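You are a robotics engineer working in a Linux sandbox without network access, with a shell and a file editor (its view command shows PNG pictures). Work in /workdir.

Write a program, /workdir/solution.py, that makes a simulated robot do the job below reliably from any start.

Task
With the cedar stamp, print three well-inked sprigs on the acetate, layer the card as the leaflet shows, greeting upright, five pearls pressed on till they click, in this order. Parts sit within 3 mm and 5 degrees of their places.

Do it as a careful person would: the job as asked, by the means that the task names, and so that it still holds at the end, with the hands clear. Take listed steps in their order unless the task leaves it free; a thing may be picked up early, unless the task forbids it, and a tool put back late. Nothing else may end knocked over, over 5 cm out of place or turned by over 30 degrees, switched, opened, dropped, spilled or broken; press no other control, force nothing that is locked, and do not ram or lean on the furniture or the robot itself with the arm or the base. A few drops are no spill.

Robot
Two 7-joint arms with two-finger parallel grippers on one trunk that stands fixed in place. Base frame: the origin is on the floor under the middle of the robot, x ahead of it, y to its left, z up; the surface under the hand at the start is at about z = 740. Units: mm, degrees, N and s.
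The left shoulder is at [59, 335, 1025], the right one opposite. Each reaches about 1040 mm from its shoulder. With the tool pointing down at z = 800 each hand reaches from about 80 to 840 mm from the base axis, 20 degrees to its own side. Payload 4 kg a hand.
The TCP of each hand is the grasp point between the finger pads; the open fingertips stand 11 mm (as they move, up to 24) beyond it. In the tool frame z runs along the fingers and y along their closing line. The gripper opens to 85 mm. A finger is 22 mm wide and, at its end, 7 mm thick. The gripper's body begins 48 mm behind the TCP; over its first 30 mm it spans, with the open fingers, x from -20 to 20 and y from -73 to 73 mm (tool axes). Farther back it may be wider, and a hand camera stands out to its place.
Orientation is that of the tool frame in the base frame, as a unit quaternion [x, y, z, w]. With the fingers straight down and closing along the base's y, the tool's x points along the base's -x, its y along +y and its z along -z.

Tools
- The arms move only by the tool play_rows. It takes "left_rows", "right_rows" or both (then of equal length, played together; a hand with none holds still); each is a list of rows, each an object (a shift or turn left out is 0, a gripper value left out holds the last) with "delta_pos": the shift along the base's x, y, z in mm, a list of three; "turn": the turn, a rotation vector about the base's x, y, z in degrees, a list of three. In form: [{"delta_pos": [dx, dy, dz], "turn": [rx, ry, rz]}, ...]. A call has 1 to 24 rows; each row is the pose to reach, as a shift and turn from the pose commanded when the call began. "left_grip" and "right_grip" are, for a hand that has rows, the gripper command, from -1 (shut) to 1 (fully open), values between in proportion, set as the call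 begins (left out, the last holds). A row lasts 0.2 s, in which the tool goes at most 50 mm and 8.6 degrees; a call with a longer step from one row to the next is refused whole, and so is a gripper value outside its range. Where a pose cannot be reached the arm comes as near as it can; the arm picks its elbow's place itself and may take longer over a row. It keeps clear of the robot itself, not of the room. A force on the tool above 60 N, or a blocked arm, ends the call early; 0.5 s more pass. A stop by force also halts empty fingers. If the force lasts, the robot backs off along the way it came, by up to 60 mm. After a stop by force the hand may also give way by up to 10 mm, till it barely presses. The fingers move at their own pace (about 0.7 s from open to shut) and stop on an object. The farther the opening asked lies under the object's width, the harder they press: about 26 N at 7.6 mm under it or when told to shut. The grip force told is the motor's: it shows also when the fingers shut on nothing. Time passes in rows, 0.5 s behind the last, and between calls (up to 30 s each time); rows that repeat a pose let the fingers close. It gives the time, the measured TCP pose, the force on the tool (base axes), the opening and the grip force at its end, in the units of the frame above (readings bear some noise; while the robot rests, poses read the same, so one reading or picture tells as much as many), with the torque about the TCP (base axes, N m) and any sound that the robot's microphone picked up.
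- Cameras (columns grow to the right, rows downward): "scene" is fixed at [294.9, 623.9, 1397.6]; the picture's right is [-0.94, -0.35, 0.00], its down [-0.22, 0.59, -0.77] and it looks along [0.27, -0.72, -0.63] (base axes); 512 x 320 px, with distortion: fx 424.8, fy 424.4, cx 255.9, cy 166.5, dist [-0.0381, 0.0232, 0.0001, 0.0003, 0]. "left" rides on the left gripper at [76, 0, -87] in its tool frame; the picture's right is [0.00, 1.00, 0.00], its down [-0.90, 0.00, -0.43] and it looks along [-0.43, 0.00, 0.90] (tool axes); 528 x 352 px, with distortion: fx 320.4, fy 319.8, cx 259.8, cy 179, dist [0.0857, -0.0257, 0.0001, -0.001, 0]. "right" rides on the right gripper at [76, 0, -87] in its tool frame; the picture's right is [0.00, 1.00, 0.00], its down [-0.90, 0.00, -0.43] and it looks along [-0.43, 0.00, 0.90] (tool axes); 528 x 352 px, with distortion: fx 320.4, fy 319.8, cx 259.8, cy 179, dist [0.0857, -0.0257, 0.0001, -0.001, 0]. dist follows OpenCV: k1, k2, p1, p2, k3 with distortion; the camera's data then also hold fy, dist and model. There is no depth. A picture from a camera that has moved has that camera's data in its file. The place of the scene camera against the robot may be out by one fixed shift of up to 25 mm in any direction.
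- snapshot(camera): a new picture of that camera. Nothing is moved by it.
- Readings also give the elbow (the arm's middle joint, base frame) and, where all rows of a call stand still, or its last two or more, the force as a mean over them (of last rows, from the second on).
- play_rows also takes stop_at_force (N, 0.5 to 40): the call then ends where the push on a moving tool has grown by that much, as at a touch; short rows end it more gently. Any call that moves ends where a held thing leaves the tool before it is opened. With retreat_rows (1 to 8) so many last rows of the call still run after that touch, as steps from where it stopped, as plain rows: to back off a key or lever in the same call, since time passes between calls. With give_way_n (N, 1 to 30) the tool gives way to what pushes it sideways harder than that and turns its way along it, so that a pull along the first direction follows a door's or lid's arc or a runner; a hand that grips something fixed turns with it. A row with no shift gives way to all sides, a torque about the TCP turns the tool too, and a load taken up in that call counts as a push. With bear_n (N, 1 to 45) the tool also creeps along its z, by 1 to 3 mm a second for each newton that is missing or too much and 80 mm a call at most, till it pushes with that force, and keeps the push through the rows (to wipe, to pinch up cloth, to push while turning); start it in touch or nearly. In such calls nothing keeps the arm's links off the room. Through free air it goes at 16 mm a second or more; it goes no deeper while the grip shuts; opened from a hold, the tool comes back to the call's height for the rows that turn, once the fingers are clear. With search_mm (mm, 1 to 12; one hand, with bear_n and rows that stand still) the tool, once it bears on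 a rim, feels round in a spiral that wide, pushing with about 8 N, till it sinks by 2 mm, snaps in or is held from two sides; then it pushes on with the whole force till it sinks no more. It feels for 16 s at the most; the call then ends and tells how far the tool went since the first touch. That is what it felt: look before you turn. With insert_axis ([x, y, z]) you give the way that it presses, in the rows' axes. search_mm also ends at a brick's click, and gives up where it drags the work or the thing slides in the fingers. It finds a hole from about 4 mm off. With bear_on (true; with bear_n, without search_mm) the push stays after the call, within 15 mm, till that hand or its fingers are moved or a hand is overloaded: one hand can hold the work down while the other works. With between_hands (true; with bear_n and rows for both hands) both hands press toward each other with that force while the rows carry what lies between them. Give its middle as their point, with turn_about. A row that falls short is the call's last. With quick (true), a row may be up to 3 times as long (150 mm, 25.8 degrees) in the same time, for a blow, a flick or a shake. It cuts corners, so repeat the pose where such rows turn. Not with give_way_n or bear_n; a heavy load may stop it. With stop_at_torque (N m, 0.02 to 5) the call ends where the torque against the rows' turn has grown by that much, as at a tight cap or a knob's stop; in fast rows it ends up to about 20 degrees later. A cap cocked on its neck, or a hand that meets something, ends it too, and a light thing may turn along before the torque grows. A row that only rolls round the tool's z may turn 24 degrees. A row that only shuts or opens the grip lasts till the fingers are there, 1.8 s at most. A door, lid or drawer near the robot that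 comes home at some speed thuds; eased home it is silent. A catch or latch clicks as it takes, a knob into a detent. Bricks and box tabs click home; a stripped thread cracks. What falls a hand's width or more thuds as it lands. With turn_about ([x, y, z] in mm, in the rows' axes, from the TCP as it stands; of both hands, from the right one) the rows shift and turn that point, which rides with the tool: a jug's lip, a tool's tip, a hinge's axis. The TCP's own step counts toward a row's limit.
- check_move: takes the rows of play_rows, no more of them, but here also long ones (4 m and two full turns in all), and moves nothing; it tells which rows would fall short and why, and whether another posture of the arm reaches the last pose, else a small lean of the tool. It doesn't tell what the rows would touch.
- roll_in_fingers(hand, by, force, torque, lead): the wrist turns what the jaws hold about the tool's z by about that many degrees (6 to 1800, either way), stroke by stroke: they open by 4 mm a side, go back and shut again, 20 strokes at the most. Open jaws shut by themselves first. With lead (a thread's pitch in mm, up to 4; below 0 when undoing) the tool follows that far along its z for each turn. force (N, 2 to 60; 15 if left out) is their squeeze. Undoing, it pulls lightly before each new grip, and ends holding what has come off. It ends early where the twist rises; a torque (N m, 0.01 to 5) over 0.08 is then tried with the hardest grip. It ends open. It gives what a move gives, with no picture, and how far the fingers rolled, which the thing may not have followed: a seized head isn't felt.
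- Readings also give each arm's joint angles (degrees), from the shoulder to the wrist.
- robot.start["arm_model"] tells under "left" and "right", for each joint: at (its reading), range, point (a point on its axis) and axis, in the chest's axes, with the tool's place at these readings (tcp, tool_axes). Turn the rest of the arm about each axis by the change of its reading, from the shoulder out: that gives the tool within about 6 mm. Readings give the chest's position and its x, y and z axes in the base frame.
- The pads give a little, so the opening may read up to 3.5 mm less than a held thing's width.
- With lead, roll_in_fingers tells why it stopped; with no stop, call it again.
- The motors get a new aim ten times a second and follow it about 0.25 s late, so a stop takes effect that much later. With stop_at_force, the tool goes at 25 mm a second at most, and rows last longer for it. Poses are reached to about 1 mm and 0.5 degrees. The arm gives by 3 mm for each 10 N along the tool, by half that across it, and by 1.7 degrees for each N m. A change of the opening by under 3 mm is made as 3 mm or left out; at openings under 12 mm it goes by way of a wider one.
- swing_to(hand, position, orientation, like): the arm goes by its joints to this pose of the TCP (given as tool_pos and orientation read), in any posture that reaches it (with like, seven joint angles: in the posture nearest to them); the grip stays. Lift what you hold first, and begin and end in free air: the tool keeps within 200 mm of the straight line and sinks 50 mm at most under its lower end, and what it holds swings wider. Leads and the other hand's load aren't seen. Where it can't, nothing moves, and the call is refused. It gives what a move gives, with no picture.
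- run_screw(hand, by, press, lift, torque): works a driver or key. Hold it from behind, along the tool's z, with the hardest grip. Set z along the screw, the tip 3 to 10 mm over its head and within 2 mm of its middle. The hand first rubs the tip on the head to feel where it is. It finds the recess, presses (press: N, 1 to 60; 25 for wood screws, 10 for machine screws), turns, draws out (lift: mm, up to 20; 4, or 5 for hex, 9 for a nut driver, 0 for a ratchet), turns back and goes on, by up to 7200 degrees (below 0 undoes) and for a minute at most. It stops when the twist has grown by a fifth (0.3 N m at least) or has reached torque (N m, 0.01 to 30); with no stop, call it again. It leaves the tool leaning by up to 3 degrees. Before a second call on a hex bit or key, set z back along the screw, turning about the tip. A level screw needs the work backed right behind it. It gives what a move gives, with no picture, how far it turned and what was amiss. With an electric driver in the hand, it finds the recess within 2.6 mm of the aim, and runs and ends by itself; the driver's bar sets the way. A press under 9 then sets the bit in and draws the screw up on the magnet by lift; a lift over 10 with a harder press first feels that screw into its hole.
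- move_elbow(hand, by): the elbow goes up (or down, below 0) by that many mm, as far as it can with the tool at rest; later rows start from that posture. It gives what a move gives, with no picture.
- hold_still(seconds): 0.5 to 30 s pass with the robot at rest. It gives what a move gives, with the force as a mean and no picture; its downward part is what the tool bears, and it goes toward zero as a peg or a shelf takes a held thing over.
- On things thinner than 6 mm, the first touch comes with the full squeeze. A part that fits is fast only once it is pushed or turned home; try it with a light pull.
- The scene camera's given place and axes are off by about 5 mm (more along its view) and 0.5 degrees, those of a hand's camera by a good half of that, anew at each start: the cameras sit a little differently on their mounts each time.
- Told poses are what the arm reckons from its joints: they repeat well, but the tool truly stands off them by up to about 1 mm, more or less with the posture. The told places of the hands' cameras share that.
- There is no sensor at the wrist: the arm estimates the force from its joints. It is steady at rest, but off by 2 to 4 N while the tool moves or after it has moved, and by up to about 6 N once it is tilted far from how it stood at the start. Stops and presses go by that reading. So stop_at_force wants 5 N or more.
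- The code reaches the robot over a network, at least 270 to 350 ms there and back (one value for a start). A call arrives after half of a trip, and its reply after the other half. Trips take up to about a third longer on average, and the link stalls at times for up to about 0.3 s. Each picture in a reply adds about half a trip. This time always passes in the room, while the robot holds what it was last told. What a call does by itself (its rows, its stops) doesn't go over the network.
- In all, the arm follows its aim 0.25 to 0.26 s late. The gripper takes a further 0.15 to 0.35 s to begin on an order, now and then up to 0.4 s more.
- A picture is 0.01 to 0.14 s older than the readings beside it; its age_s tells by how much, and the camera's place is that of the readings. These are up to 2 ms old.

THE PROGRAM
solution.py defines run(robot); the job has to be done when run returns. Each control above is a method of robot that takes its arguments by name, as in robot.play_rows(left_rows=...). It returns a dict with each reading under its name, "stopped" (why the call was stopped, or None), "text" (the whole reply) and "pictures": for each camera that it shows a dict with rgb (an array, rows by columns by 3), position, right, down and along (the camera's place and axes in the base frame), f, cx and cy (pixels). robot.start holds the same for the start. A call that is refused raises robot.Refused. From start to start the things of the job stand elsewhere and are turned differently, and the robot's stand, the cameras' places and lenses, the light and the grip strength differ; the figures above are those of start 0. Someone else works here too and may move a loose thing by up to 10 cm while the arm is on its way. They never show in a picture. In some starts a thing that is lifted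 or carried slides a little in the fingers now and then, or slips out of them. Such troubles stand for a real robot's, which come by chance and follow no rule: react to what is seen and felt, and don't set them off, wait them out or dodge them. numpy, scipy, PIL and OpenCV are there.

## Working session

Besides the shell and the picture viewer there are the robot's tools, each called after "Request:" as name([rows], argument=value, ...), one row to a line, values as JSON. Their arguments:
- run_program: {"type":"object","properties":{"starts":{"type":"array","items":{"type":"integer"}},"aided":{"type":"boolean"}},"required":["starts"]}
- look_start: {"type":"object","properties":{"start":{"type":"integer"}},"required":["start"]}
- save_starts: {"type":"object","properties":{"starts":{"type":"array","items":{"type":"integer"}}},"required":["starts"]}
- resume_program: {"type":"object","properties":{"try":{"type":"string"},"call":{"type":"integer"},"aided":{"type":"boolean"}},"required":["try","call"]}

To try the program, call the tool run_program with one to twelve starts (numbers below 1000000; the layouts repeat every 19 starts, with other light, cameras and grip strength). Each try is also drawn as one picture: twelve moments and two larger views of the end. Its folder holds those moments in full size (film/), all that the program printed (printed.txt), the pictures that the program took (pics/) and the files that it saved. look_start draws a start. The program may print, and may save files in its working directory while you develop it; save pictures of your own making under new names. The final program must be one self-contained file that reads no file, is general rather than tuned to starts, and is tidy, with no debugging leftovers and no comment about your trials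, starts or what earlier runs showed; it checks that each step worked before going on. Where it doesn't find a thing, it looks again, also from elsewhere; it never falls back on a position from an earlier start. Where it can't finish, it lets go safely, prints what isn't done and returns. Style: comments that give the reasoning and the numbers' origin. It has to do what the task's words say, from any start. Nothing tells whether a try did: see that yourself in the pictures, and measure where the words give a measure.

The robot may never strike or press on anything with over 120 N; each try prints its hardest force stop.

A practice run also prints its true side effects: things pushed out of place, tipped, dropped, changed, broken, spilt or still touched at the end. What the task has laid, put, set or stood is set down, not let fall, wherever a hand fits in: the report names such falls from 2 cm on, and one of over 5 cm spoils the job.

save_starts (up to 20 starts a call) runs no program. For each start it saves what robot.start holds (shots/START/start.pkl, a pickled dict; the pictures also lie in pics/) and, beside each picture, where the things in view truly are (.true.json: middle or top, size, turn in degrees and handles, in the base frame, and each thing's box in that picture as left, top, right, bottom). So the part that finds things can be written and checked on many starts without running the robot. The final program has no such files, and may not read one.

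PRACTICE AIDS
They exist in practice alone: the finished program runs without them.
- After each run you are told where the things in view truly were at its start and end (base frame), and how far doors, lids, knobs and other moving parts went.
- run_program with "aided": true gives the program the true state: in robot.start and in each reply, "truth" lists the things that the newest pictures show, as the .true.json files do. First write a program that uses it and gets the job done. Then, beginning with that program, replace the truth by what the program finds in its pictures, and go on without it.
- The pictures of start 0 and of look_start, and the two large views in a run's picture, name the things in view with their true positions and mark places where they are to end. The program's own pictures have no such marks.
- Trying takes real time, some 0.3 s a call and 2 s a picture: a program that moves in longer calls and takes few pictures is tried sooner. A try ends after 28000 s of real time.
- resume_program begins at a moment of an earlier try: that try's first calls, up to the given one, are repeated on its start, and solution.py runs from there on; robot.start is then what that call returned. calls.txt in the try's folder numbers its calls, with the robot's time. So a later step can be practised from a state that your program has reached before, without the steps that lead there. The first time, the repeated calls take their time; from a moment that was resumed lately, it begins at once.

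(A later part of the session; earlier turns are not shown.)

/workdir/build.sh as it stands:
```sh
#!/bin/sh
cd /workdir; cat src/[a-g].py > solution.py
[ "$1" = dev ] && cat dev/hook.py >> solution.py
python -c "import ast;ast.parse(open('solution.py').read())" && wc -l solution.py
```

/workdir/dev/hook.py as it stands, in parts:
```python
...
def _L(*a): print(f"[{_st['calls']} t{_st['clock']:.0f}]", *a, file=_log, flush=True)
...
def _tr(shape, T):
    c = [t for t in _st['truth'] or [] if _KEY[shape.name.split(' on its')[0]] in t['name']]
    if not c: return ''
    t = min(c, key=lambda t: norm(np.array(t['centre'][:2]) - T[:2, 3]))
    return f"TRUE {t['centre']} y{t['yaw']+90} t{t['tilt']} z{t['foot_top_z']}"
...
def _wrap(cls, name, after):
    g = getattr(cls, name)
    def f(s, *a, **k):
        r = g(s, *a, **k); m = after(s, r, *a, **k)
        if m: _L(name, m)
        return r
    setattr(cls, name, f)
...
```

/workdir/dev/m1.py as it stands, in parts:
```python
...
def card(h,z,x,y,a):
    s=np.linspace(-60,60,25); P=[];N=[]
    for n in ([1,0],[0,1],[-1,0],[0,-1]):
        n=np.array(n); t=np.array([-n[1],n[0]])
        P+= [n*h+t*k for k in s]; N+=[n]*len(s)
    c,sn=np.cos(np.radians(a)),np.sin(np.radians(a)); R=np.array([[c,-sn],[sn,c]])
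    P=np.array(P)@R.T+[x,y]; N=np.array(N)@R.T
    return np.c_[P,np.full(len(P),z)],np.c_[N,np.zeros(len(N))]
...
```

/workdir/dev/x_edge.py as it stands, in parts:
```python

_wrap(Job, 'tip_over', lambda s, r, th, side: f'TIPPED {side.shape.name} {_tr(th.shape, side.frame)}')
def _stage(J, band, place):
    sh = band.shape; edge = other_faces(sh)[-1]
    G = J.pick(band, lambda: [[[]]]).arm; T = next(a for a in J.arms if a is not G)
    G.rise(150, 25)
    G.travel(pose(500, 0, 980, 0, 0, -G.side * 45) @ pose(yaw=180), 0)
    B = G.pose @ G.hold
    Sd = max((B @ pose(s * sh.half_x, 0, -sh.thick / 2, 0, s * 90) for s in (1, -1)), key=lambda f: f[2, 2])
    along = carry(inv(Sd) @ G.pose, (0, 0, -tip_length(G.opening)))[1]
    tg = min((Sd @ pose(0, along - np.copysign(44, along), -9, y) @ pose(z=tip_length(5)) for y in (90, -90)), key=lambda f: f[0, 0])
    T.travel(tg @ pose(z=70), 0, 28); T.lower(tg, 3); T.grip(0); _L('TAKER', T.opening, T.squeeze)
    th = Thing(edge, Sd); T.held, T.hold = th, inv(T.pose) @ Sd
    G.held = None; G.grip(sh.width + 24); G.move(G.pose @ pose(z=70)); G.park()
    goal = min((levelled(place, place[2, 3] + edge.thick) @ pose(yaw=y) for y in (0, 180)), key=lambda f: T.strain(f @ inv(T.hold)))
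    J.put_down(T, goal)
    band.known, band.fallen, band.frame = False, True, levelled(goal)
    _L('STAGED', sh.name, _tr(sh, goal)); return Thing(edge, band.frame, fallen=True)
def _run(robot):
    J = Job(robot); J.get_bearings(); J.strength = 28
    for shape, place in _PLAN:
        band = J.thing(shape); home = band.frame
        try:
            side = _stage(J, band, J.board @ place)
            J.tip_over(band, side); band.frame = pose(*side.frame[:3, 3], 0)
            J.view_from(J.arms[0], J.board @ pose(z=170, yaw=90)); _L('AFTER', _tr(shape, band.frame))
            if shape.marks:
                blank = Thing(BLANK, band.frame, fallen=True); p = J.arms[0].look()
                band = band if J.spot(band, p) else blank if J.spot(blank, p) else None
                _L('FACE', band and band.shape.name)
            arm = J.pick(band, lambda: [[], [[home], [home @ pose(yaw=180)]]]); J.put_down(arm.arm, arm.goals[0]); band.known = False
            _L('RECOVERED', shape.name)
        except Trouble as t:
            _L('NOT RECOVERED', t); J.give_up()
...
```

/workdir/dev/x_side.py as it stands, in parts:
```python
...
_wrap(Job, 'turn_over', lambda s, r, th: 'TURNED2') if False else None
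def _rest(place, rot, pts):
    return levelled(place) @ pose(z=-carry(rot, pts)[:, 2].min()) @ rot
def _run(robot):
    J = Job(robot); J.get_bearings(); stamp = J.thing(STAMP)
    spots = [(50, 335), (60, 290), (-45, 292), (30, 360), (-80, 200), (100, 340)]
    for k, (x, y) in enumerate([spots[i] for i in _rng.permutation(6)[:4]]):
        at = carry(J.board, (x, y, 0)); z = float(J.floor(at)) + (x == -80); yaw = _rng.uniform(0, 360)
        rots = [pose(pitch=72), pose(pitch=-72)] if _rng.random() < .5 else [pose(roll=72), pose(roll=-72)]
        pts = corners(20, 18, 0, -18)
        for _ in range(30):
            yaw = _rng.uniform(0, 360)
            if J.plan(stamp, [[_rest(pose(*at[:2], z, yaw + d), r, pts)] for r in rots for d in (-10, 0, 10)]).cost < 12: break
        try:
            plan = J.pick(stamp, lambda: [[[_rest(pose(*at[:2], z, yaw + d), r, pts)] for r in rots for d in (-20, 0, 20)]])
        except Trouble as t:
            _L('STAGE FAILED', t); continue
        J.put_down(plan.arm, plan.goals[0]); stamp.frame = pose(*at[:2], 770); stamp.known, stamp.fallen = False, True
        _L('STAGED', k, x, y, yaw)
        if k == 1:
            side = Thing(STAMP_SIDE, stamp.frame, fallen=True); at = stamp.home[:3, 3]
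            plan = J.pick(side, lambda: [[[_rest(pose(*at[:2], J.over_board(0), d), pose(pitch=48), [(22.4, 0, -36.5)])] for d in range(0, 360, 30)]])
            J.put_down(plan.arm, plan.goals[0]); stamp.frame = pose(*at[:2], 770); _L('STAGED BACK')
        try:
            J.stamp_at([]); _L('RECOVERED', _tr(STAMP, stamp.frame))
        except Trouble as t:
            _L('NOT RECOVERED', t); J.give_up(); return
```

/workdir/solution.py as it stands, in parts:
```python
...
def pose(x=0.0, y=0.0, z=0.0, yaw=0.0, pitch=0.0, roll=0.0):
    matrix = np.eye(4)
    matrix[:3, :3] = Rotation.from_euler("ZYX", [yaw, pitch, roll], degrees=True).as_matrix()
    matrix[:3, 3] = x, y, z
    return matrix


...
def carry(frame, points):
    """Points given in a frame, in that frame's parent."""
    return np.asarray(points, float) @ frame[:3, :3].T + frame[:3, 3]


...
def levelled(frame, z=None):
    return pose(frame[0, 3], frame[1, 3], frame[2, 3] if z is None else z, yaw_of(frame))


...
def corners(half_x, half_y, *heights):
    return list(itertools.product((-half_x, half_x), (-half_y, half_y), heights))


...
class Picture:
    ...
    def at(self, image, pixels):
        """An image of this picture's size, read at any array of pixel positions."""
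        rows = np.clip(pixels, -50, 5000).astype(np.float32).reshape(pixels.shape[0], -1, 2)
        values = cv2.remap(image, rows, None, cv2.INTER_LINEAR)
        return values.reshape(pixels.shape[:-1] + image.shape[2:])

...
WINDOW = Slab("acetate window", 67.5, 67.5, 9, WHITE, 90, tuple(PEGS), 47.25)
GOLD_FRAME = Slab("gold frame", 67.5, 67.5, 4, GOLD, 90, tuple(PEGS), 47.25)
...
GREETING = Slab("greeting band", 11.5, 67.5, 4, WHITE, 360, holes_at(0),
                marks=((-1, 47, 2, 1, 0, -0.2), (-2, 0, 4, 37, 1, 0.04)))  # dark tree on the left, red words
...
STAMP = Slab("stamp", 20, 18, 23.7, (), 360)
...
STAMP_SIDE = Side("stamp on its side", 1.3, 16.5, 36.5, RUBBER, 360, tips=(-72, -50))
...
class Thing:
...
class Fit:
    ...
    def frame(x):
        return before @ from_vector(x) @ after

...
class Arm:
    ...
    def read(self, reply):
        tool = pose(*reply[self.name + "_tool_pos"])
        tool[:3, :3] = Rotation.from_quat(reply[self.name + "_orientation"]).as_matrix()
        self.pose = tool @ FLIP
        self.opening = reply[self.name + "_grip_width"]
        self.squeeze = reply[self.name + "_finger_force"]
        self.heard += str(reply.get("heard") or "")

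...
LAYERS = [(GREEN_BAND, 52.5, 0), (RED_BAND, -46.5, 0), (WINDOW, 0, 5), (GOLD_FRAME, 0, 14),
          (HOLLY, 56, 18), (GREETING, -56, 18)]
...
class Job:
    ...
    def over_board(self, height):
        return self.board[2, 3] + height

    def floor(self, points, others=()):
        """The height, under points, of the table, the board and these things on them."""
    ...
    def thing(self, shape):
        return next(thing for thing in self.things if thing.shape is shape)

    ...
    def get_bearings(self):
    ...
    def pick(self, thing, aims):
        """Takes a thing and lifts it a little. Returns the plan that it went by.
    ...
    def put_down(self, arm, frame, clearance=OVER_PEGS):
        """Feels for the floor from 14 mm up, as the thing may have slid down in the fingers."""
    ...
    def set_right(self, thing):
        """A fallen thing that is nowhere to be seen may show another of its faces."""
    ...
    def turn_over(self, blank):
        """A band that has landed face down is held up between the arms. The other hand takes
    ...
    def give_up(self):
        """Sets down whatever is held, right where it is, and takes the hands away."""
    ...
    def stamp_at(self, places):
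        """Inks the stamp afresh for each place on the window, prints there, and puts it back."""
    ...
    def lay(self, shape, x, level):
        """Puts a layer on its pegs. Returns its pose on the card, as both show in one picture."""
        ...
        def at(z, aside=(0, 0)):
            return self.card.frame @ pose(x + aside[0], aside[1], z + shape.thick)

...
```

View /workdir/pics/final_cards.png

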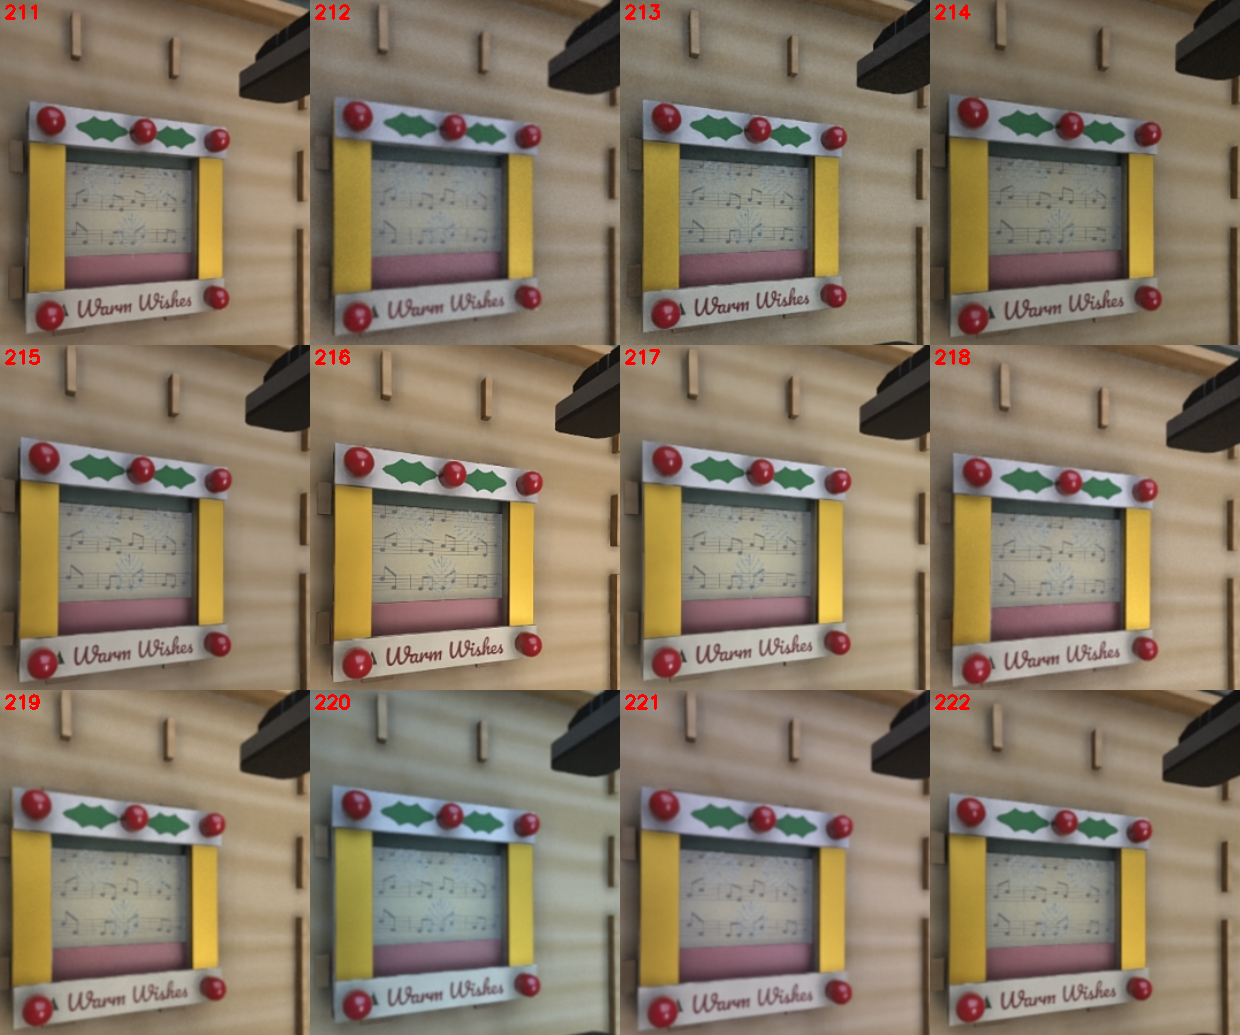

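View /workdir/runs/077_start215/film.png

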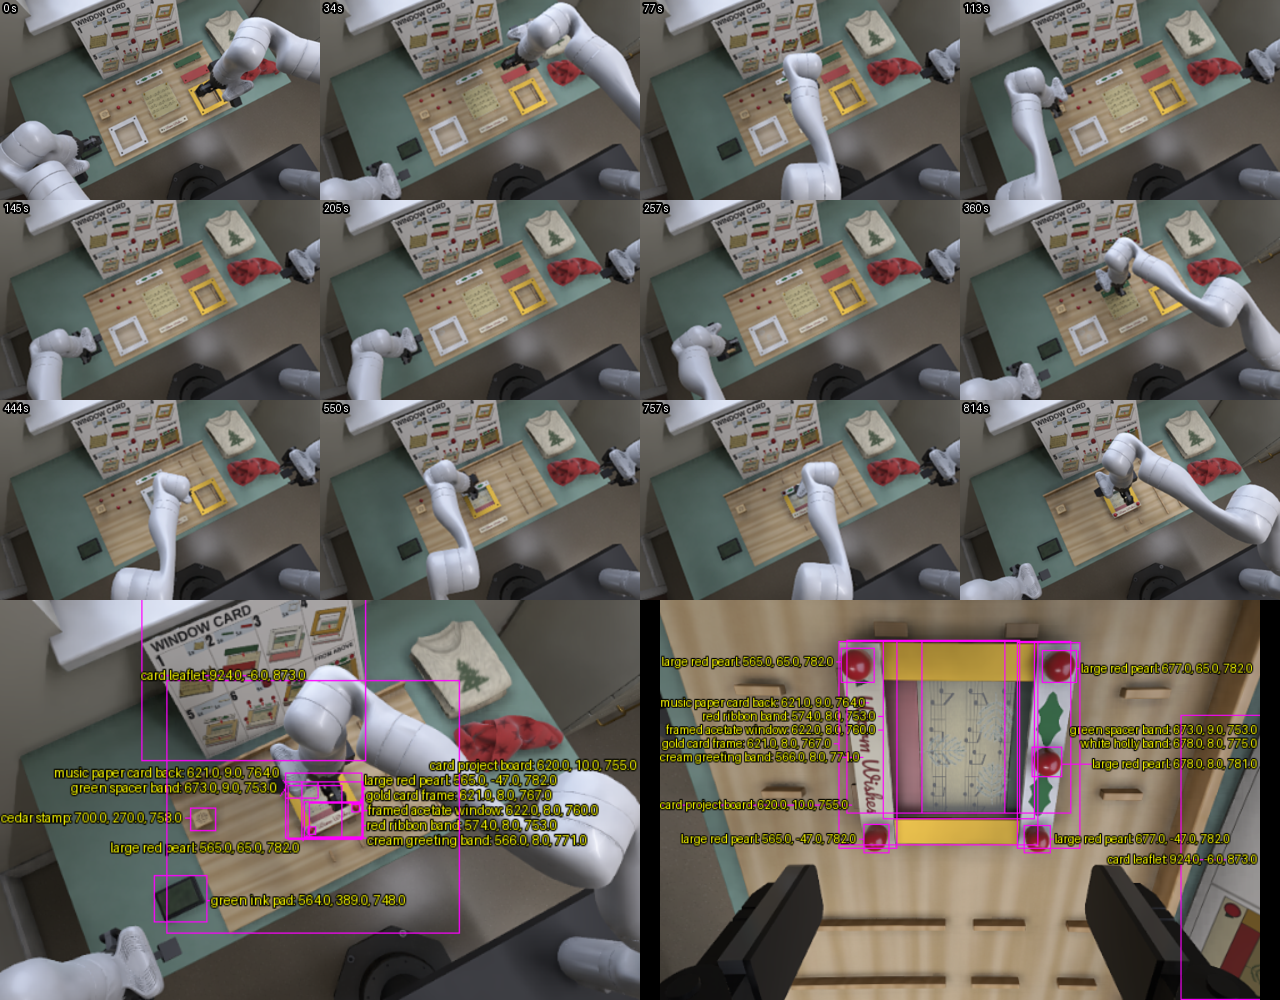

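```bash
cd /workdir; cp solution.py /workdir/dev/solution_v077.py; python - <<'E'
s=open('dev/x_edge.py').read()
stage=s[s.index('def _stage'):s.index('def _run')]
open('dev/x_three.py','w').write('''
_wrap(Job, 'tip_over', lambda s, r, th, side: f'TIPPED {side.shape.name} {_tr(th.shape, side.frame)}')
_wrap(Job, 'set_right', lambda s, r, th: f'SET RIGHT {th.shape.name} {_tr(th.shape, th.frame)}')
class _Budget(BaseException): pass
_look3 = Arm.look
def _look4(s):
    if _st['calls'] > 300: raise _Budget()
    return _look3(s)
Arm.look = _look4
'''+stage+'''
def _rest(place, rot, pts):
    return levelled(place) @ pose(z=-carry(rot, pts)[:, 2].min()) @ rot
def _back(J):
    stamp = J.thing(STAMP); at = carry(J.board, (50, 290, 0)); z = float(J.floor(at)); pts = corners(20, 18, 0, -18)
    rots = [pose(pitch=72), pose(pitch=-72)]
    plan = J.pick(stamp, lambda: [[[_rest(pose(*at[:2], z, d), r, pts)] for r in rots for d in range(0, 360, 30)]])
    J.put_down(plan.arm, plan.goals[0]); stamp.frame = pose(*at[:2], 770); stamp.known, stamp.fallen = False, True
    side = Thing(STAMP_SIDE, stamp.frame, fallen=True); at = stamp.home[:3, 3]
    plan = J.pick(side, lambda: [[[_rest(pose(*at[:2], J.over_board(0), d), pose(pitch=48), [(22.4, 0, -36.5)])] for d in range(0, 360, 30)]])
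    J.put_down(plan.arm, plan.goals[0]); stamp.frame = pose(*at[:2], 770); _L('STAGED BACK')
    J.stamp_at([]); _L('RECOVERED', _tr(STAMP, stamp.frame))
def _edge(J, k):
    for shape, x, level in LAYERS[:k]: J.lay(shape, x, level)
    shape, x, level = LAYERS[k]
    _stage(J, J.thing(shape), J.board @ pose(-94, -20, 0, 3))
    J.lay(shape, x, level); _L('RECOVERED', shape.name)
def _face(J):
    band = J.thing(GREETING)
    for sh in (WINDOW, GOLD_FRAME): J.thing(sh).home = J.card.frame @ pose(z=sh.thick)
    J.turn_over(band); band.known, band.fallen = False, True; band.frame = pose(*band.frame[:3, 3]); _L('STAGED FACE DOWN')
    J.set_right(band)
    p = J.pick(band, lambda: [[], [[band.home], [band.home @ pose(yaw=180)]]]); J.put_down(p.arm, p.goals[0]); _L('RECOVERED')
def _run(robot):
    J = Job(robot); J.get_bearings(); by = J.card.frame[1, 3]
    try:
        if by > 35: _back(J)
        else:
            J.strength = 28
            _face(J) if by > -15 else _edge(J, 1) if by > -65 else _edge(J, 0)
    except (Trouble, _Budget) as t:
        _L('NOT RECOVERED', repr(t))
    J.give_up()
''')
E
./build.sh dev; cat dev/x_three.py >> solution.py; python -c "import ast;ast.parse(open('solution.py').read())"
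```

```text
1944 solution.py
```

Request:
run_program(starts=[212,215,216,219], aided=true)

```text
start 212: the program ran to its end; ended at 646 s after 261 calls; force stops 0; side effects: none; picture: runs/078_start212/film.png
truly, at the start (base frame, mm): cedar stamp middle [670.0, 315.0, 758.0], turned -90.0 degrees; framed acetate window middle [540.0, 260.0, 750.0], turned -90.0 degrees; red ribbon band middle [660.0, -140.0, 757.0], turned -90.0 degrees; green spacer band middle [738.0, -140.0, 757.0], turned -90.0 degrees; gold card frame middle [540.0, -140.0, 757.0], turned -90.0 degrees; cream greeting band middle [495.0, 60.0, 757.0], turned -90.0 degrees; white holly band middle [742.0, 60.0, 761.0], turned -90.0 degrees; large red pearl middle [740.0, 190.0, 754.0], turned -90.0 degrees; large red pearl middle [675.0, 190.0, 754.0], turned -90.0 degrees; large red pearl middle [740.0, 248.0, 754.0], turned -90.0 degrees; large red pearl middle [675.0, 248.0, 754.0], turned -90.0 degrees; large red pearl middle [740.0, 306.0, 754.0], turned -90.0 degrees; green ink pad middle [565.0, 440.0, 748.0], turned -90.0 degrees; music paper card back middle [620.0, 60.0, 764.0], turned -90.0 degrees; card project board middle [620.0, 60.0, 755.0], turned -90.0 degrees
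truly, at the end (base frame, mm): cedar stamp middle [670.0, 315.0, 758.0], turned -90.0 degrees; framed acetate window middle [540.0, 260.0, 750.0], turned -90.0 degrees; red ribbon band middle [660.0, -140.0, 757.0], turned -90.0 degrees; green spacer band middle [738.0, -140.0, 757.0], turned -90.0 degrees; gold card frame middle [540.0, -140.0, 757.0], turned -90.0 degrees; cream greeting band middle [495.0, 60.0, 757.0], turned -90.0 degrees; white holly band middle [742.0, 60.0, 761.0], turned -90.0 degrees; large red pearl middle [740.0, 190.0, 754.0], turned -90.0 degrees; large red pearl middle [675.0, 190.0, 754.0], turned -90.0 degrees; large red pearl middle [740.0, 248.0, 754.0], turned -90.0 degrees; large red pearl middle [675.0, 248.0, 754.0], turned -90.0 degrees; large red pearl middle [740.0, 306.0, 754.0], turned -90.0 degrees; red napkin middle [564.0, -395.0, 757.0], its own corners [[630.0, -298.0, 745.0], [587.0, -364.0, 740.0], [487.0, -490.0, 741.0], [609.0, -383.0, 778.0]], 28% lying open; green ink pad middle [565.0, 440.0, 748.0], turned -90.0 degrees; folded cream t-shirt middle [773.0, -393.0, 771.0], turned -89.0 degrees; folded cream t-shirt middle [767.0, -388.0, 750.0], turned -91.0 degrees

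start 215: the program ran to its end; ended at 268 s after 110 calls; force stops 0; side effects: none; picture: runs/078_start215/film.png
truly, at the start (base frame, mm): cedar stamp middle [670.0, 265.0, 758.0], turned -90.0 degrees; framed acetate window middle [540.0, 210.0, 750.0], turned -90.0 degrees; red ribbon band middle [660.0, -190.0, 757.0], turned -90.0 degrees; green spacer band middle [738.0, -190.0, 757.0], turned -90.0 degrees; gold card frame middle [540.0, -190.0, 757.0], turned -90.0 degrees; cream greeting band middle [495.0, 10.0, 757.0], turned -90.0 degrees; white holly band middle [742.0, 10.0, 761.0], turned -90.0 degrees; large red pearl middle [740.0, 140.0, 754.0], turned -90.0 degrees; large red pearl middle [675.0, 140.0, 754.0], turned -90.0 degrees; large red pearl middle [740.0, 198.0, 754.0], turned -90.0 degrees; large red pearl middle [675.0, 198.0, 754.0], turned -90.0 degrees; large red pearl middle [740.0, 256.0, 754.0], turned -90.0 degrees; green ink pad middle [565.0, 390.0, 748.0], turned -90.0 degrees; music paper card back middle [620.0, 10.0, 764.0], turned -90.0 degrees; card project board middle [620.0, 10.0, 755.0], turned -90.0 degrees; red napkin middle [564.0, -445.0, 757.0], its own corners [[629.0, -348.0, 745.0], [587.0, -414.0, 740.0], [487.0, -540.0, 741.0], [609.0, -433.0, 778.0]], 28% lying open
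truly, at the end (base frame, mm): cedar stamp middle [670.0, 265.0, 758.0], turned -90.0 degrees; framed acetate window middle [540.0, 210.0, 750.0], turned -90.0 degrees; red ribbon band middle [660.0, -190.0, 757.0], turned -90.0 degrees; green spacer band middle [738.0, -190.0, 757.0], turned -90.0 degrees; gold card frame middle [540.0, -190.0, 757.0], turned -90.0 degrees; cream greeting band middle [495.0, 10.0, 757.0], turned -90.0 degrees; white holly band middle [742.0, 10.0, 761.0], turned -90.0 degrees; large red pearl middle [740.0, 140.0, 754.0], turned -90.0 degrees; large red pearl middle [675.0, 140.0, 754.0], turned -90.0 degrees; large red pearl middle [740.0, 198.0, 754.0], turned -90.0 degrees; large red pearl middle [675.0, 198.0, 754.0], turned -90.0 degrees; large red pearl middle [740.0, 256.0, 754.0], turned -90.0 degrees; red napkin middle [564.0, -445.0, 757.0], its own corners [[629.0, -348.0, 745.0], [587.0, -414.0, 740.0], [487.0, -540.0, 741.0], [609.0, -433.0, 778.0]], 28% lying open; green ink pad middle [565.0, 390.0, 748.0], turned -90.0 degrees; folded cream t-shirt middle [773.0, -443.0, 771.0], turned -89.0 degrees; folded cream t-shirt middle [766.0, -438.0, 750.0], turned -91.0 degrees

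start 216: the program ran to its end; ended at 453 s after 176 calls; force stops 0; side effects: none; picture: runs/078_start216/film.png
truly, at the start (base frame, mm): cedar stamp middle [670.0, 165.0, 758.0], turned -90.0 degrees; framed acetate window middle [540.0, 110.0, 750.0], turned -90.0 degrees; red ribbon band middle [660.0, -290.0, 757.0], turned -90.0 degrees; green spacer band middle [738.0, -290.0, 757.0], turned -90.0 degrees; gold card frame middle [540.0, -290.0, 757.0], turned -90.0 degrees; cream greeting band middle [495.0, -90.0, 757.0], turned -90.0 degrees; white holly band middle [742.0, -90.0, 761.0], turned -90.0 degrees; large red pearl middle [740.0, 40.0, 754.0], turned -90.0 degrees; large red pearl middle [675.0, 40.0, 754.0], turned -90.0 degrees; large red pearl middle [740.0, 98.0, 754.0], turned -90.0 degrees; large red pearl middle [675.0, 98.0, 754.0], turned -90.0 degrees; large red pearl middle [740.0, 156.0, 754.0], turned -90.0 degrees; green ink pad middle [565.0, 290.0, 748.0], turned -90.0 degrees; music paper card back middle [620.0, -90.0, 764.0], turned -90.0 degrees; card project board middle [620.0, -90.0, 755.0], turned -90.0 degrees; red napkin middle [564.0, -545.0, 757.0], its own corners [[629.0, -448.0, 745.0], [587.0, -514.0, 740.0], [487.0, -640.0, 741.0], [609.0, -533.0, 778.0]], 28% lying open
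truly, at the end (base frame, mm): cedar stamp middle [670.0, 165.0, 758.0], turned -90.0 degrees; framed acetate window middle [540.0, 110.0, 750.0], turned -90.0 degrees; red ribbon band middle [660.0, -290.0, 757.0], turned -90.0 degrees; green spacer band middle [673.0, -91.0, 753.0], turned 90.0 degrees; gold card frame middle [540.0, -290.0, 757.0], turned -90.0 degrees; cream greeting band middle [495.0, -90.0, 757.0], turned -90.0 degrees; white holly band middle [742.0, -90.0, 761.0], turned -90.0 degrees; large red pearl middle [740.0, 40.0, 754.0], turned -90.0 degrees; large red pearl middle [675.0, 40.0, 754.0], turned -90.0 degrees; large red pearl middle [740.0, 98.0, 754.0], turned -90.0 degrees; large red pearl middle [675.0, 98.0, 754.0], turned -90.0 degrees; large red pearl middle [740.0, 156.0, 754.0], turned -90.0 degrees; red napkin middle [564.0, -545.0, 757.0], its own corners [[629.0, -448.0, 745.0], [587.0, -514.0, 740.0], [487.0, -640.0, 741.0], [609.0, -533.0, 778.0]], 28% lying open; green ink pad middle [565.0, 290.0, 748.0], turned -90.0 degrees; folded cream t-shirt middle [773.0, -543.0, 771.0], turned -89.0 degrees; folded cream t-shirt middle [766.0, -538.0, 750.0], turned -91.0 degrees

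start 219: the program ran to its end; ended at 551 s after 209 calls; force stops 0; side effects: none; picture: runs/078_start219/film.png
truly, at the start (base frame, mm): cedar stamp middle [670.0, 215.0, 758.0], turned -90.0 degrees; framed acetate window middle [540.0, 160.0, 750.0], turned -90.0 degrees; red ribbon band middle [660.0, -240.0, 757.0], turned -90.0 degrees; green spacer band middle [738.0, -240.0, 757.0], turned -90.0 degrees; gold card frame middle [540.0, -240.0, 757.0], turned -90.0 degrees; cream greeting band middle [495.0, -40.0, 757.0], turned -90.0 degrees; white holly band middle [742.0, -40.0, 761.0], turned -90.0 degrees; large red pearl middle [740.0, 90.0, 754.0], turned -90.0 degrees; large red pearl middle [675.0, 90.0, 754.0], turned -90.0 degrees; large red pearl middle [740.0, 148.0, 754.0], turned -90.0 degrees; large red pearl middle [675.0, 148.0, 754.0], turned -90.0 degrees; large red pearl middle [740.0, 206.0, 754.0], turned -90.0 degrees; music paper card back middle [620.0, -40.0, 764.0], turned -90.0 degrees; card project board middle [620.0, -40.0, 755.0], turned -90.0 degrees; green ink pad middle [565.0, 340.0, 748.0], turned -90.0 degrees; card leaflet middle [925.0, -135.0, 873.0], turned -88.0 degrees
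truly, at the end (base frame, mm): cedar stamp middle [670.0, 215.0, 758.0], turned -90.0 degrees; framed acetate window middle [540.0, 160.0, 750.0], turned -90.0 degrees; red ribbon band middle [574.0, -41.0, 753.0], turned 90.0 degrees; green spacer band middle [673.0, -40.0, 753.0], turned -90.0 degrees; gold card frame middle [540.0, -240.0, 757.0], turned -90.0 degrees; cream greeting band middle [495.0, -40.0, 757.0], turned -90.0 degrees; white holly band middle [742.0, -40.0, 761.0], turned -90.0 degrees; large red pearl middle [740.0, 90.0, 754.0], turned -90.0 degrees; large red pearl middle [675.0, 90.0, 754.0], turned -90.0 degrees; large red pearl middle [740.0, 148.0, 754.0], turned -90.0 degrees; large red pearl middle [675.0, 148.0, 754.0], turned -90.0 degrees; large red pearl middle [740.0, 206.0, 754.0], turned -90.0 degrees; red napkin middle [564.0, -495.0, 757.0], its own corners [[629.0, -398.0, 745.0], [587.0, -464.0, 740.0], [487.0, -590.0, 741.0], [609.0, -483.0, 778.0]], 28% lying open; green ink pad middle [565.0, 340.0, 748.0], turned -90.0 degrees; folded cream t-shirt middle [773.0, -493.0, 771.0], turned -89.0 degrees; folded cream t-shirt middle [766.0, -488.0, 750.0], turned -91.0 degrees
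```

```bash
cd /workdir; ./build.sh; cmp solution.py dev/solution_v077.py && echo restored; for d in runs/078_*; do echo == $d; grep -v '  \.\|look \|calibrate' $d/dev.log | cut -c1-200 | sed -n '/STAGED\|Trace\|NOT REC/,$p' | head -50; done
```

```text
1839 solution.py
restored
== runs/078_start212
[72 t173] STAGED BACK
[163 t438] spot stamp on its back True [670.46 321.02 773.17 -89.57   0.19  -1.89] m0.95 s1.00 TRUE [672.0, 322.0, 758.0] y0.0 t180 z[746.0, 770.0]
[163 t438] search SEARCHED stamp on its back
[165 t441] spot stamp on its back True [671.28 322.16 770.65 -89.89   0.72  -0.71] m0.97 s1.00 TRUE [672.0, 322.0, 758.0] y0.0 t180 z[746.0, 770.0]
[167 t446] look_closer stamp on its back True [671.27 323.07 769.66 -89.83   0.     0.  ] m0.86 s1.00 TRUE [672.0, 322.0, 758.0] y0.0 t180 z[746.0, 770.0]
[170 t453] close_on => True
[171 t454] pick stamp on its back left cost 3.7 open 48.0 hold [  3.49  -0.1  -11.25 179.99 -20.28   0.05] sq 31.7 goal [669.71 314.25 769.33 -89.1  -72.    -0.  ]
[177 t467] put_down PUT DOWN [669.71 314.25 769.33 -89.1  -72.    -0.  ]
[177 t467] tip_over TIPPED stamp on its back TRUE [671.0, 310.0, 766.0] y180.0 t90 z[746.0, 786.0]
[177 t467] set_right SET RIGHT stamp TRUE [671.0, 310.0, 766.0] y180.0 t90 z[746.0, 786.0]
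[226 t567] spot stamp on its side True [666.06 321.86 781.73 -89.09  -0.     0.  ] m0.97 s1.00 TRUE [671.0, 310.0, 766.0] y180.0 t90 z[746.0, 786.0]
[226 t567] search SEARCHED stamp on its side
[228 t570] spot stamp on its side False [666.06 321.86 781.73 -89.09  -0.     0.  ] m0.00 s0.79 TRUE [671.0, 310.0, 766.0] y180.0 t90 z[746.0, 786.0]
[230 t580] look_closer stamp on its side False [666.06 321.86 781.73 -89.09  -0.     0.  ] m0.96 s1.00 TRUE [671.0, 310.0, 766.0] y180.0 t90 z[746.0, 786.0]
[233 t587] close_on => True
[234 t588] pick stamp on its side left cost 3.7 open 56.0 hold [ 16.32  -0.32 -13.18 179.62 -20.11   0.32] sq 31.5 goal [669.71 314.25 757.87 -89.1  -72.    -0.  ]
[240 t602] put_down PUT DOWN [669.71 314.25 757.87 -89.1  -72.    -0.  ]
[240 t602] tip_over TIPPED stamp on its side TRUE [670.0, 300.0, 758.0] y181.0 t0 z[746.0, 770.0]
[240 t602] set_right SET RIGHT stamp TRUE [670.0, 300.0, 758.0] y181.0 t0 z[746.0, 770.0]
[243 t606] spot stamp True [669.84 300.73 771.09  90.75   3.33   1.21] m1.00 s1.00 TRUE [670.0, 300.0, 758.0] y181.0 t0 z[746.0, 770.0]
[243 t606] search SEARCHED stamp
[245 t609] spot stamp True [670.26 300.63 772.15  91.41   3.78   2.32] m1.00 s1.00 TRUE [670.0, 300.0, 758.0] y181.0 t0 z[746.0, 770.0]
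[247 t613] look_closer stamp True [670.07 302.48 767.69  91.5    0.     0.  ] m1.00 s1.00 TRUE [670.0, 300.0, 758.0] y181.0 t0 z[746.0, 770.0]
[250 t620] close_on => True
[251 t622] pick stamp left cost 0.0 open 48.0 hold [  0.07   0.31 -11.41   0.04   0.08  -0.08] sq 31.8 goal [669.71 314.25 769.06 -89.1    0.     0.  ]
[258 t638] put_down PUT DOWN [669.71 314.25 769.06 -89.1    0.     0.  ]
[258 t638] RECOVERED TRUE [670.0, 315.0, 758.0] y0.0 t0 z[746.0, 770.0]
[261 t646] END cpu 128.485074303
== runs/078_start215
[64 t166] STAGED FACE DOWN
[68 t174] spot blank band True [619.6    8.38 753.27   0.78  -0.33   0.81] m1.00 s1.00 TRUE [620.0, 9.0, 753.0] y181.0 t180 z[751.0, 755.0]
[68 t174] search SEARCHED blank band
[70 t177] spot blank band True [619.32   8.33 753.9    0.76  -0.55   0.47] m1.00 s1.00 TRUE [620.0, 9.0, 753.0] y181.0 t180 z[751.0, 755.0]
[72 t181] look_closer blank band True [619.34   8.29 754.31   0.76   0.     0.  ] m1.00 s1.00 TRUE [620.0, 9.0, 753.0] y181.0 t180 z[751.0, 755.0]
[76 t189] close_on => True
[77 t190] pick blank band left cost 1.5 open 35.0 hold [  0.4    0.25 -20.69 -90.13   0.     0.  ] sq 19.4 goal 
[90 t227] put_down PUT DOWN [ 619.17    9.37  763.41 -179.49   -0.07    0.15]
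[90 t227] turn_over TURNED [ 619.17    9.37  763.41 -179.49   -0.07    0.15] TRUE [620.0, 8.0, 753.0] y0.0 t0 z[751.0, 755.0]
[90 t227] set_right SET RIGHT greeting band TRUE [620.0, 8.0, 753.0] y0.0 t0 z[751.0, 755.0]
[94 t236] spot greeting band True [619.76   7.63 754.48   0.42  -1.12  -0.  ] m1.00 s1.00 TRUE [620.0, 8.0, 753.0] y0.0 t0 z[751.0, 755.0]
[94 t236] search SEARCHED greeting band
[96 t239] spot greeting band True [619.66   7.59 754.36   0.4   -0.3    0.22] m1.00 s1.00 TRUE [620.0, 8.0, 753.0] y0.0 t0 z[751.0, 755.0]
[98 t244] look_closer greeting band True [619.67   7.81 754.41   0.42   0.     0.  ] m1.00 s1.00 TRUE [620.0, 8.0, 753.0] y0.0 t0 z[751.0, 755.0]
[101 t250] close_on => True
[102 t252] pick greeting band left cost 0.2 open 35.0 hold [  0.9   -0.24 -20.79 -89.98   0.08   0.24] sq 18.7 goal [494.67   9.31 758.22   0.13   0.     0.  ]
[108 t263] put_down PUT DOWN [494.67   9.31 758.22   0.13   0.     0.  ]
[108 t263] RECOVERED
[110 t268] END cpu 13.677709912
== runs/078_start216
[62 t159] STAGED green band TRUE [526.0, -110.0, 761.0] y183.0 t90 z[746.0, 776.0]
[133 t367] spot green band on its edge True [ 526.4  -109.45  775.96 -176.58    0.      0.57] m0.99 s1.00 TRUE [526.0, -110.0, 761.0] y183.0 t90 z[746.0, 776.0]
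[133 t367] search SEARCHED green band on its edge
[136 t375] spot green band on its edge True [ 526.22 -111.46  775.36 -176.47    0.     -1.31] m1.00 s1.00 TRUE [526.0, -110.0, 761.0] y183.0 t90 z[746.0, 776.0]
[138 t379] look_closer green band on its edge True [ 526.24 -111.38  773.71 -176.44    0.     -2.61] m0.99 s1.00 TRUE [526.0, -110.0, 761.0] y183.0 t90 z[746.0, 776.0]
[142 t388] close_on => True
[143 t389] pick green band on its edge left cost 9.9 open 17.0 hold [ -0.54  -0.03 -15.68  89.91  -0.08   0.14] sq 40.2 goal [ 610.31  -89.91  779.65 -179.59   22.      0.  ]
[149 t401] put_down PUT DOWN [ 610.31  -89.91  779.65 -179.59   22.      0.  ]
[149 t401] tip_over TIPPED green band on its edge TRUE [602.0, -90.0, 753.0] y179.0 t180 z[751.0, 756.0]
[149 t401] set_right SET RIGHT green band TRUE [602.0, -90.0, 753.0] y179.0 t180 z[751.0, 756.0]
[152 t410] spot green band True [602.59 -89.67 759.09  -0.58  -0.15   2.16] m0.96 s1.00 TRUE [602.0, -90.0, 753.0] y179.0 t180 z[751.0, 756.0]
[152 t410] search SEARCHED green band
[154 t413] spot green band True [602.3  -89.6  756.31  -0.39  -0.05   0.37] m0.94 s1.00 TRUE [602.0, -90.0, 753.0] y179.0 t180 z[751.0, 756.0]
[156 t418] look_closer green band True [602.34 -90.1  755.59  -0.39   0.     0.  ] m0.95 s1.00 TRUE [602.0, -90.0, 753.0] y179.0 t180 z[751.0, 756.0]
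[159 t424] close_on => True
[160 t426] pick green band right cost 0.0 open 42.0 hold [ -0.13   0.66 -18.81  90.01  -0.08   0.08] sq 25.1 goal [672.81 -89.47 755.9    0.41   0.     0.  ]
[164 t430] measure_hold green band True [ -1.27  -0.11 -18.68  90.09  -0.26  -0.31] m0.87 s0.75 n1154 at [672.11 -87.3  793.91   0.77] TRUE [672.0, -88.0, 792.0] y181.0 t180 z[789.0, 794.0]
[164 t430] track_card True [620.01 -90.47 750.38   0.07  -0.01  -0.01] m0.78 s0.64 TRUE [620.0, -90.0, 764.0] y0.0 t0 z[746.0, 782.0]
[168 t437] measure_hold green band True [ -1.4   -0.11 -18.58  90.08  -0.82  -0.37] m0.90 s0.75 n1155 at [672.78 -90.57 774.72  -0.05] TRUE [673.0, -91.0, 773.0] y180.0 t180 z[770.0, 776.0]
[168 t437] hangs_level => True
[169 t443] thread => True
[174 t448] track_card True [620.36 -90.27 750.23  -0.08  -0.01  -0.01] m0.90 s0.78 TRUE [620.0, -90.0, 764.0] y0.0 t0 z[746.0, 782.0]
[174 t448] look_closer green band True [672.76 -90.41 756.33   0.01   0.     0.  ] m0.86 s1.00 TRUE [673.0, -91.0, 753.0] y180.0 t180 z[751.0, 756.0]
[174 t448] is_seated green band True [-0.1  -0.07  1.09  0.09  0.01  0.01] m0.86 s1.00 TRUE [673.0, -91.0, 753.0] y180.0 t180 z[751.0, 756.0]
[174 t448] RECOVERED green band
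[176 t453] END cpu 45.831469967
== runs/078_start219
[93 t210] STAGED red band TRUE [526.0, -60.0, 767.0] y182.0 t90 z[746.0, 788.0]
[164 t462] spot red band on its edge True [ 525.95  -59.49  787.19 -177.52    0.     -0.06] m0.97 s1.00 TRUE [526.0, -60.0, 767.0] y182.0 t90 z[746.0, 788.0]
[164 t462] search SEARCHED red band on its edge
[167 t470] spot red band on its edge True [ 525.24  -59.93  786.9  -177.45    0.      0.53] m1.00 s1.00 TRUE [526.0, -60.0, 767.0] y182.0 t90 z[746.0, 788.0]
[169 t474] look_closer red band on its edge True [ 525.12  -59.44  786.04 -177.46    0.      0.  ] m0.99 s1.00 TRUE [526.0, -60.0, 767.0] y182.0 t90 z[746.0, 788.0]
[173 t482] close_on => True
[174 t484] pick red band on its edge left cost 9.9 open 17.0 hold [  0.25   0.62 -16.46  89.95   0.15   0.49] sq 25.8 goal [ 610.64  -39.21  790.68 -179.86   22.      0.  ]
[180 t496] put_down PUT DOWN [ 610.64  -39.21  790.68 -179.86   22.      0.  ]
[180 t496] tip_over TIPPED red band on its edge TRUE [601.0, -40.0, 753.0] y180.0 t180 z[751.0, 756.0]
[180 t496] set_right SET RIGHT red band TRUE [601.0, -40.0, 753.0] y180.0 t180 z[751.0, 756.0]
[183 t504] spot red band True [601.49 -38.79 756.2    0.34   1.25   1.04] m0.58 s1.00 TRUE [601.0, -40.0, 753.0] y180.0 t180 z[751.0, 756.0]
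[183 t504] search SEARCHED red band
[185 t508] spot red band True [601.74 -38.83 755.18   0.31   0.2   -0.02] m0.91 s1.00 TRUE [601.0, -40.0, 753.0] y180.0 t180 z[751.0, 756.0]
[187 t512] look_closer red band True [601.68 -38.69 755.46   0.3    0.     0.  ] m0.91 s1.00 TRUE [601.0, -40.0, 753.0] y180.0 t180 z[751.0, 756.0]
[190 t519] close_on => True
[191 t521] pick red band right cost 0.0 open 54.0 hold [ -0.25   0.48 -18.04  90.22   0.    -0.16] sq 16.9 goal [574.14 -39.3  755.8    0.14   0.     0.03]
[195 t525] measure_hold red band True [ -0.63  -0.12 -18.13  90.13   1.95   0.17] m0.91 s0.75 n2779 at [574.35 -38.72 792.93   0.2 ] TRUE [574.0, -40.0, 791.0] y180.0 t180 z[788.0, 793.0]
[195 t525] track_card True [620.63 -39.28 750.85   0.14   0.     0.03] m0.42 s0.34 TRUE [620.0, -40.0, 764.0] y0.0 t0 z[746.0, 782.0]
[201 t534] measure_hold red band True [ -0.44  -0.15 -18.06  90.1    2.42   0.  ] m0.92 s0.73 n2780 at [574.77 -39.81 775.81   0.07] TRUE [574.0, -41.0, 774.0] y180.0 t178 z[770.0, 777.0]
[201 t534] hangs_level => True
[202 t540] thread => True
[207 t545] track_card True [621.14 -39.14 750.93   0.1   -0.01   0.02] m0.54 s0.47 TRUE [621.0, -40.0, 764.0] y0.0 t0 z[746.0, 782.0]
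[207 t545] look_closer red band True [574.93 -39.82 756.     0.05   0.     0.  ] m0.91 s1.00 TRUE [574.0, -41.0, 753.0] y180.0 t180 z[751.0, 756.0]
[207 t545] is_seated red band True [ 0.29 -0.59  0.07 -0.05  0.01 -0.02] m0.91 s1.00 TRUE [574.0, -41.0, 753.0] y180.0 t180 z[751.0, 756.0]
[207 t545] RECOVERED red band
[209 t551] END cpu 94.817519605
```

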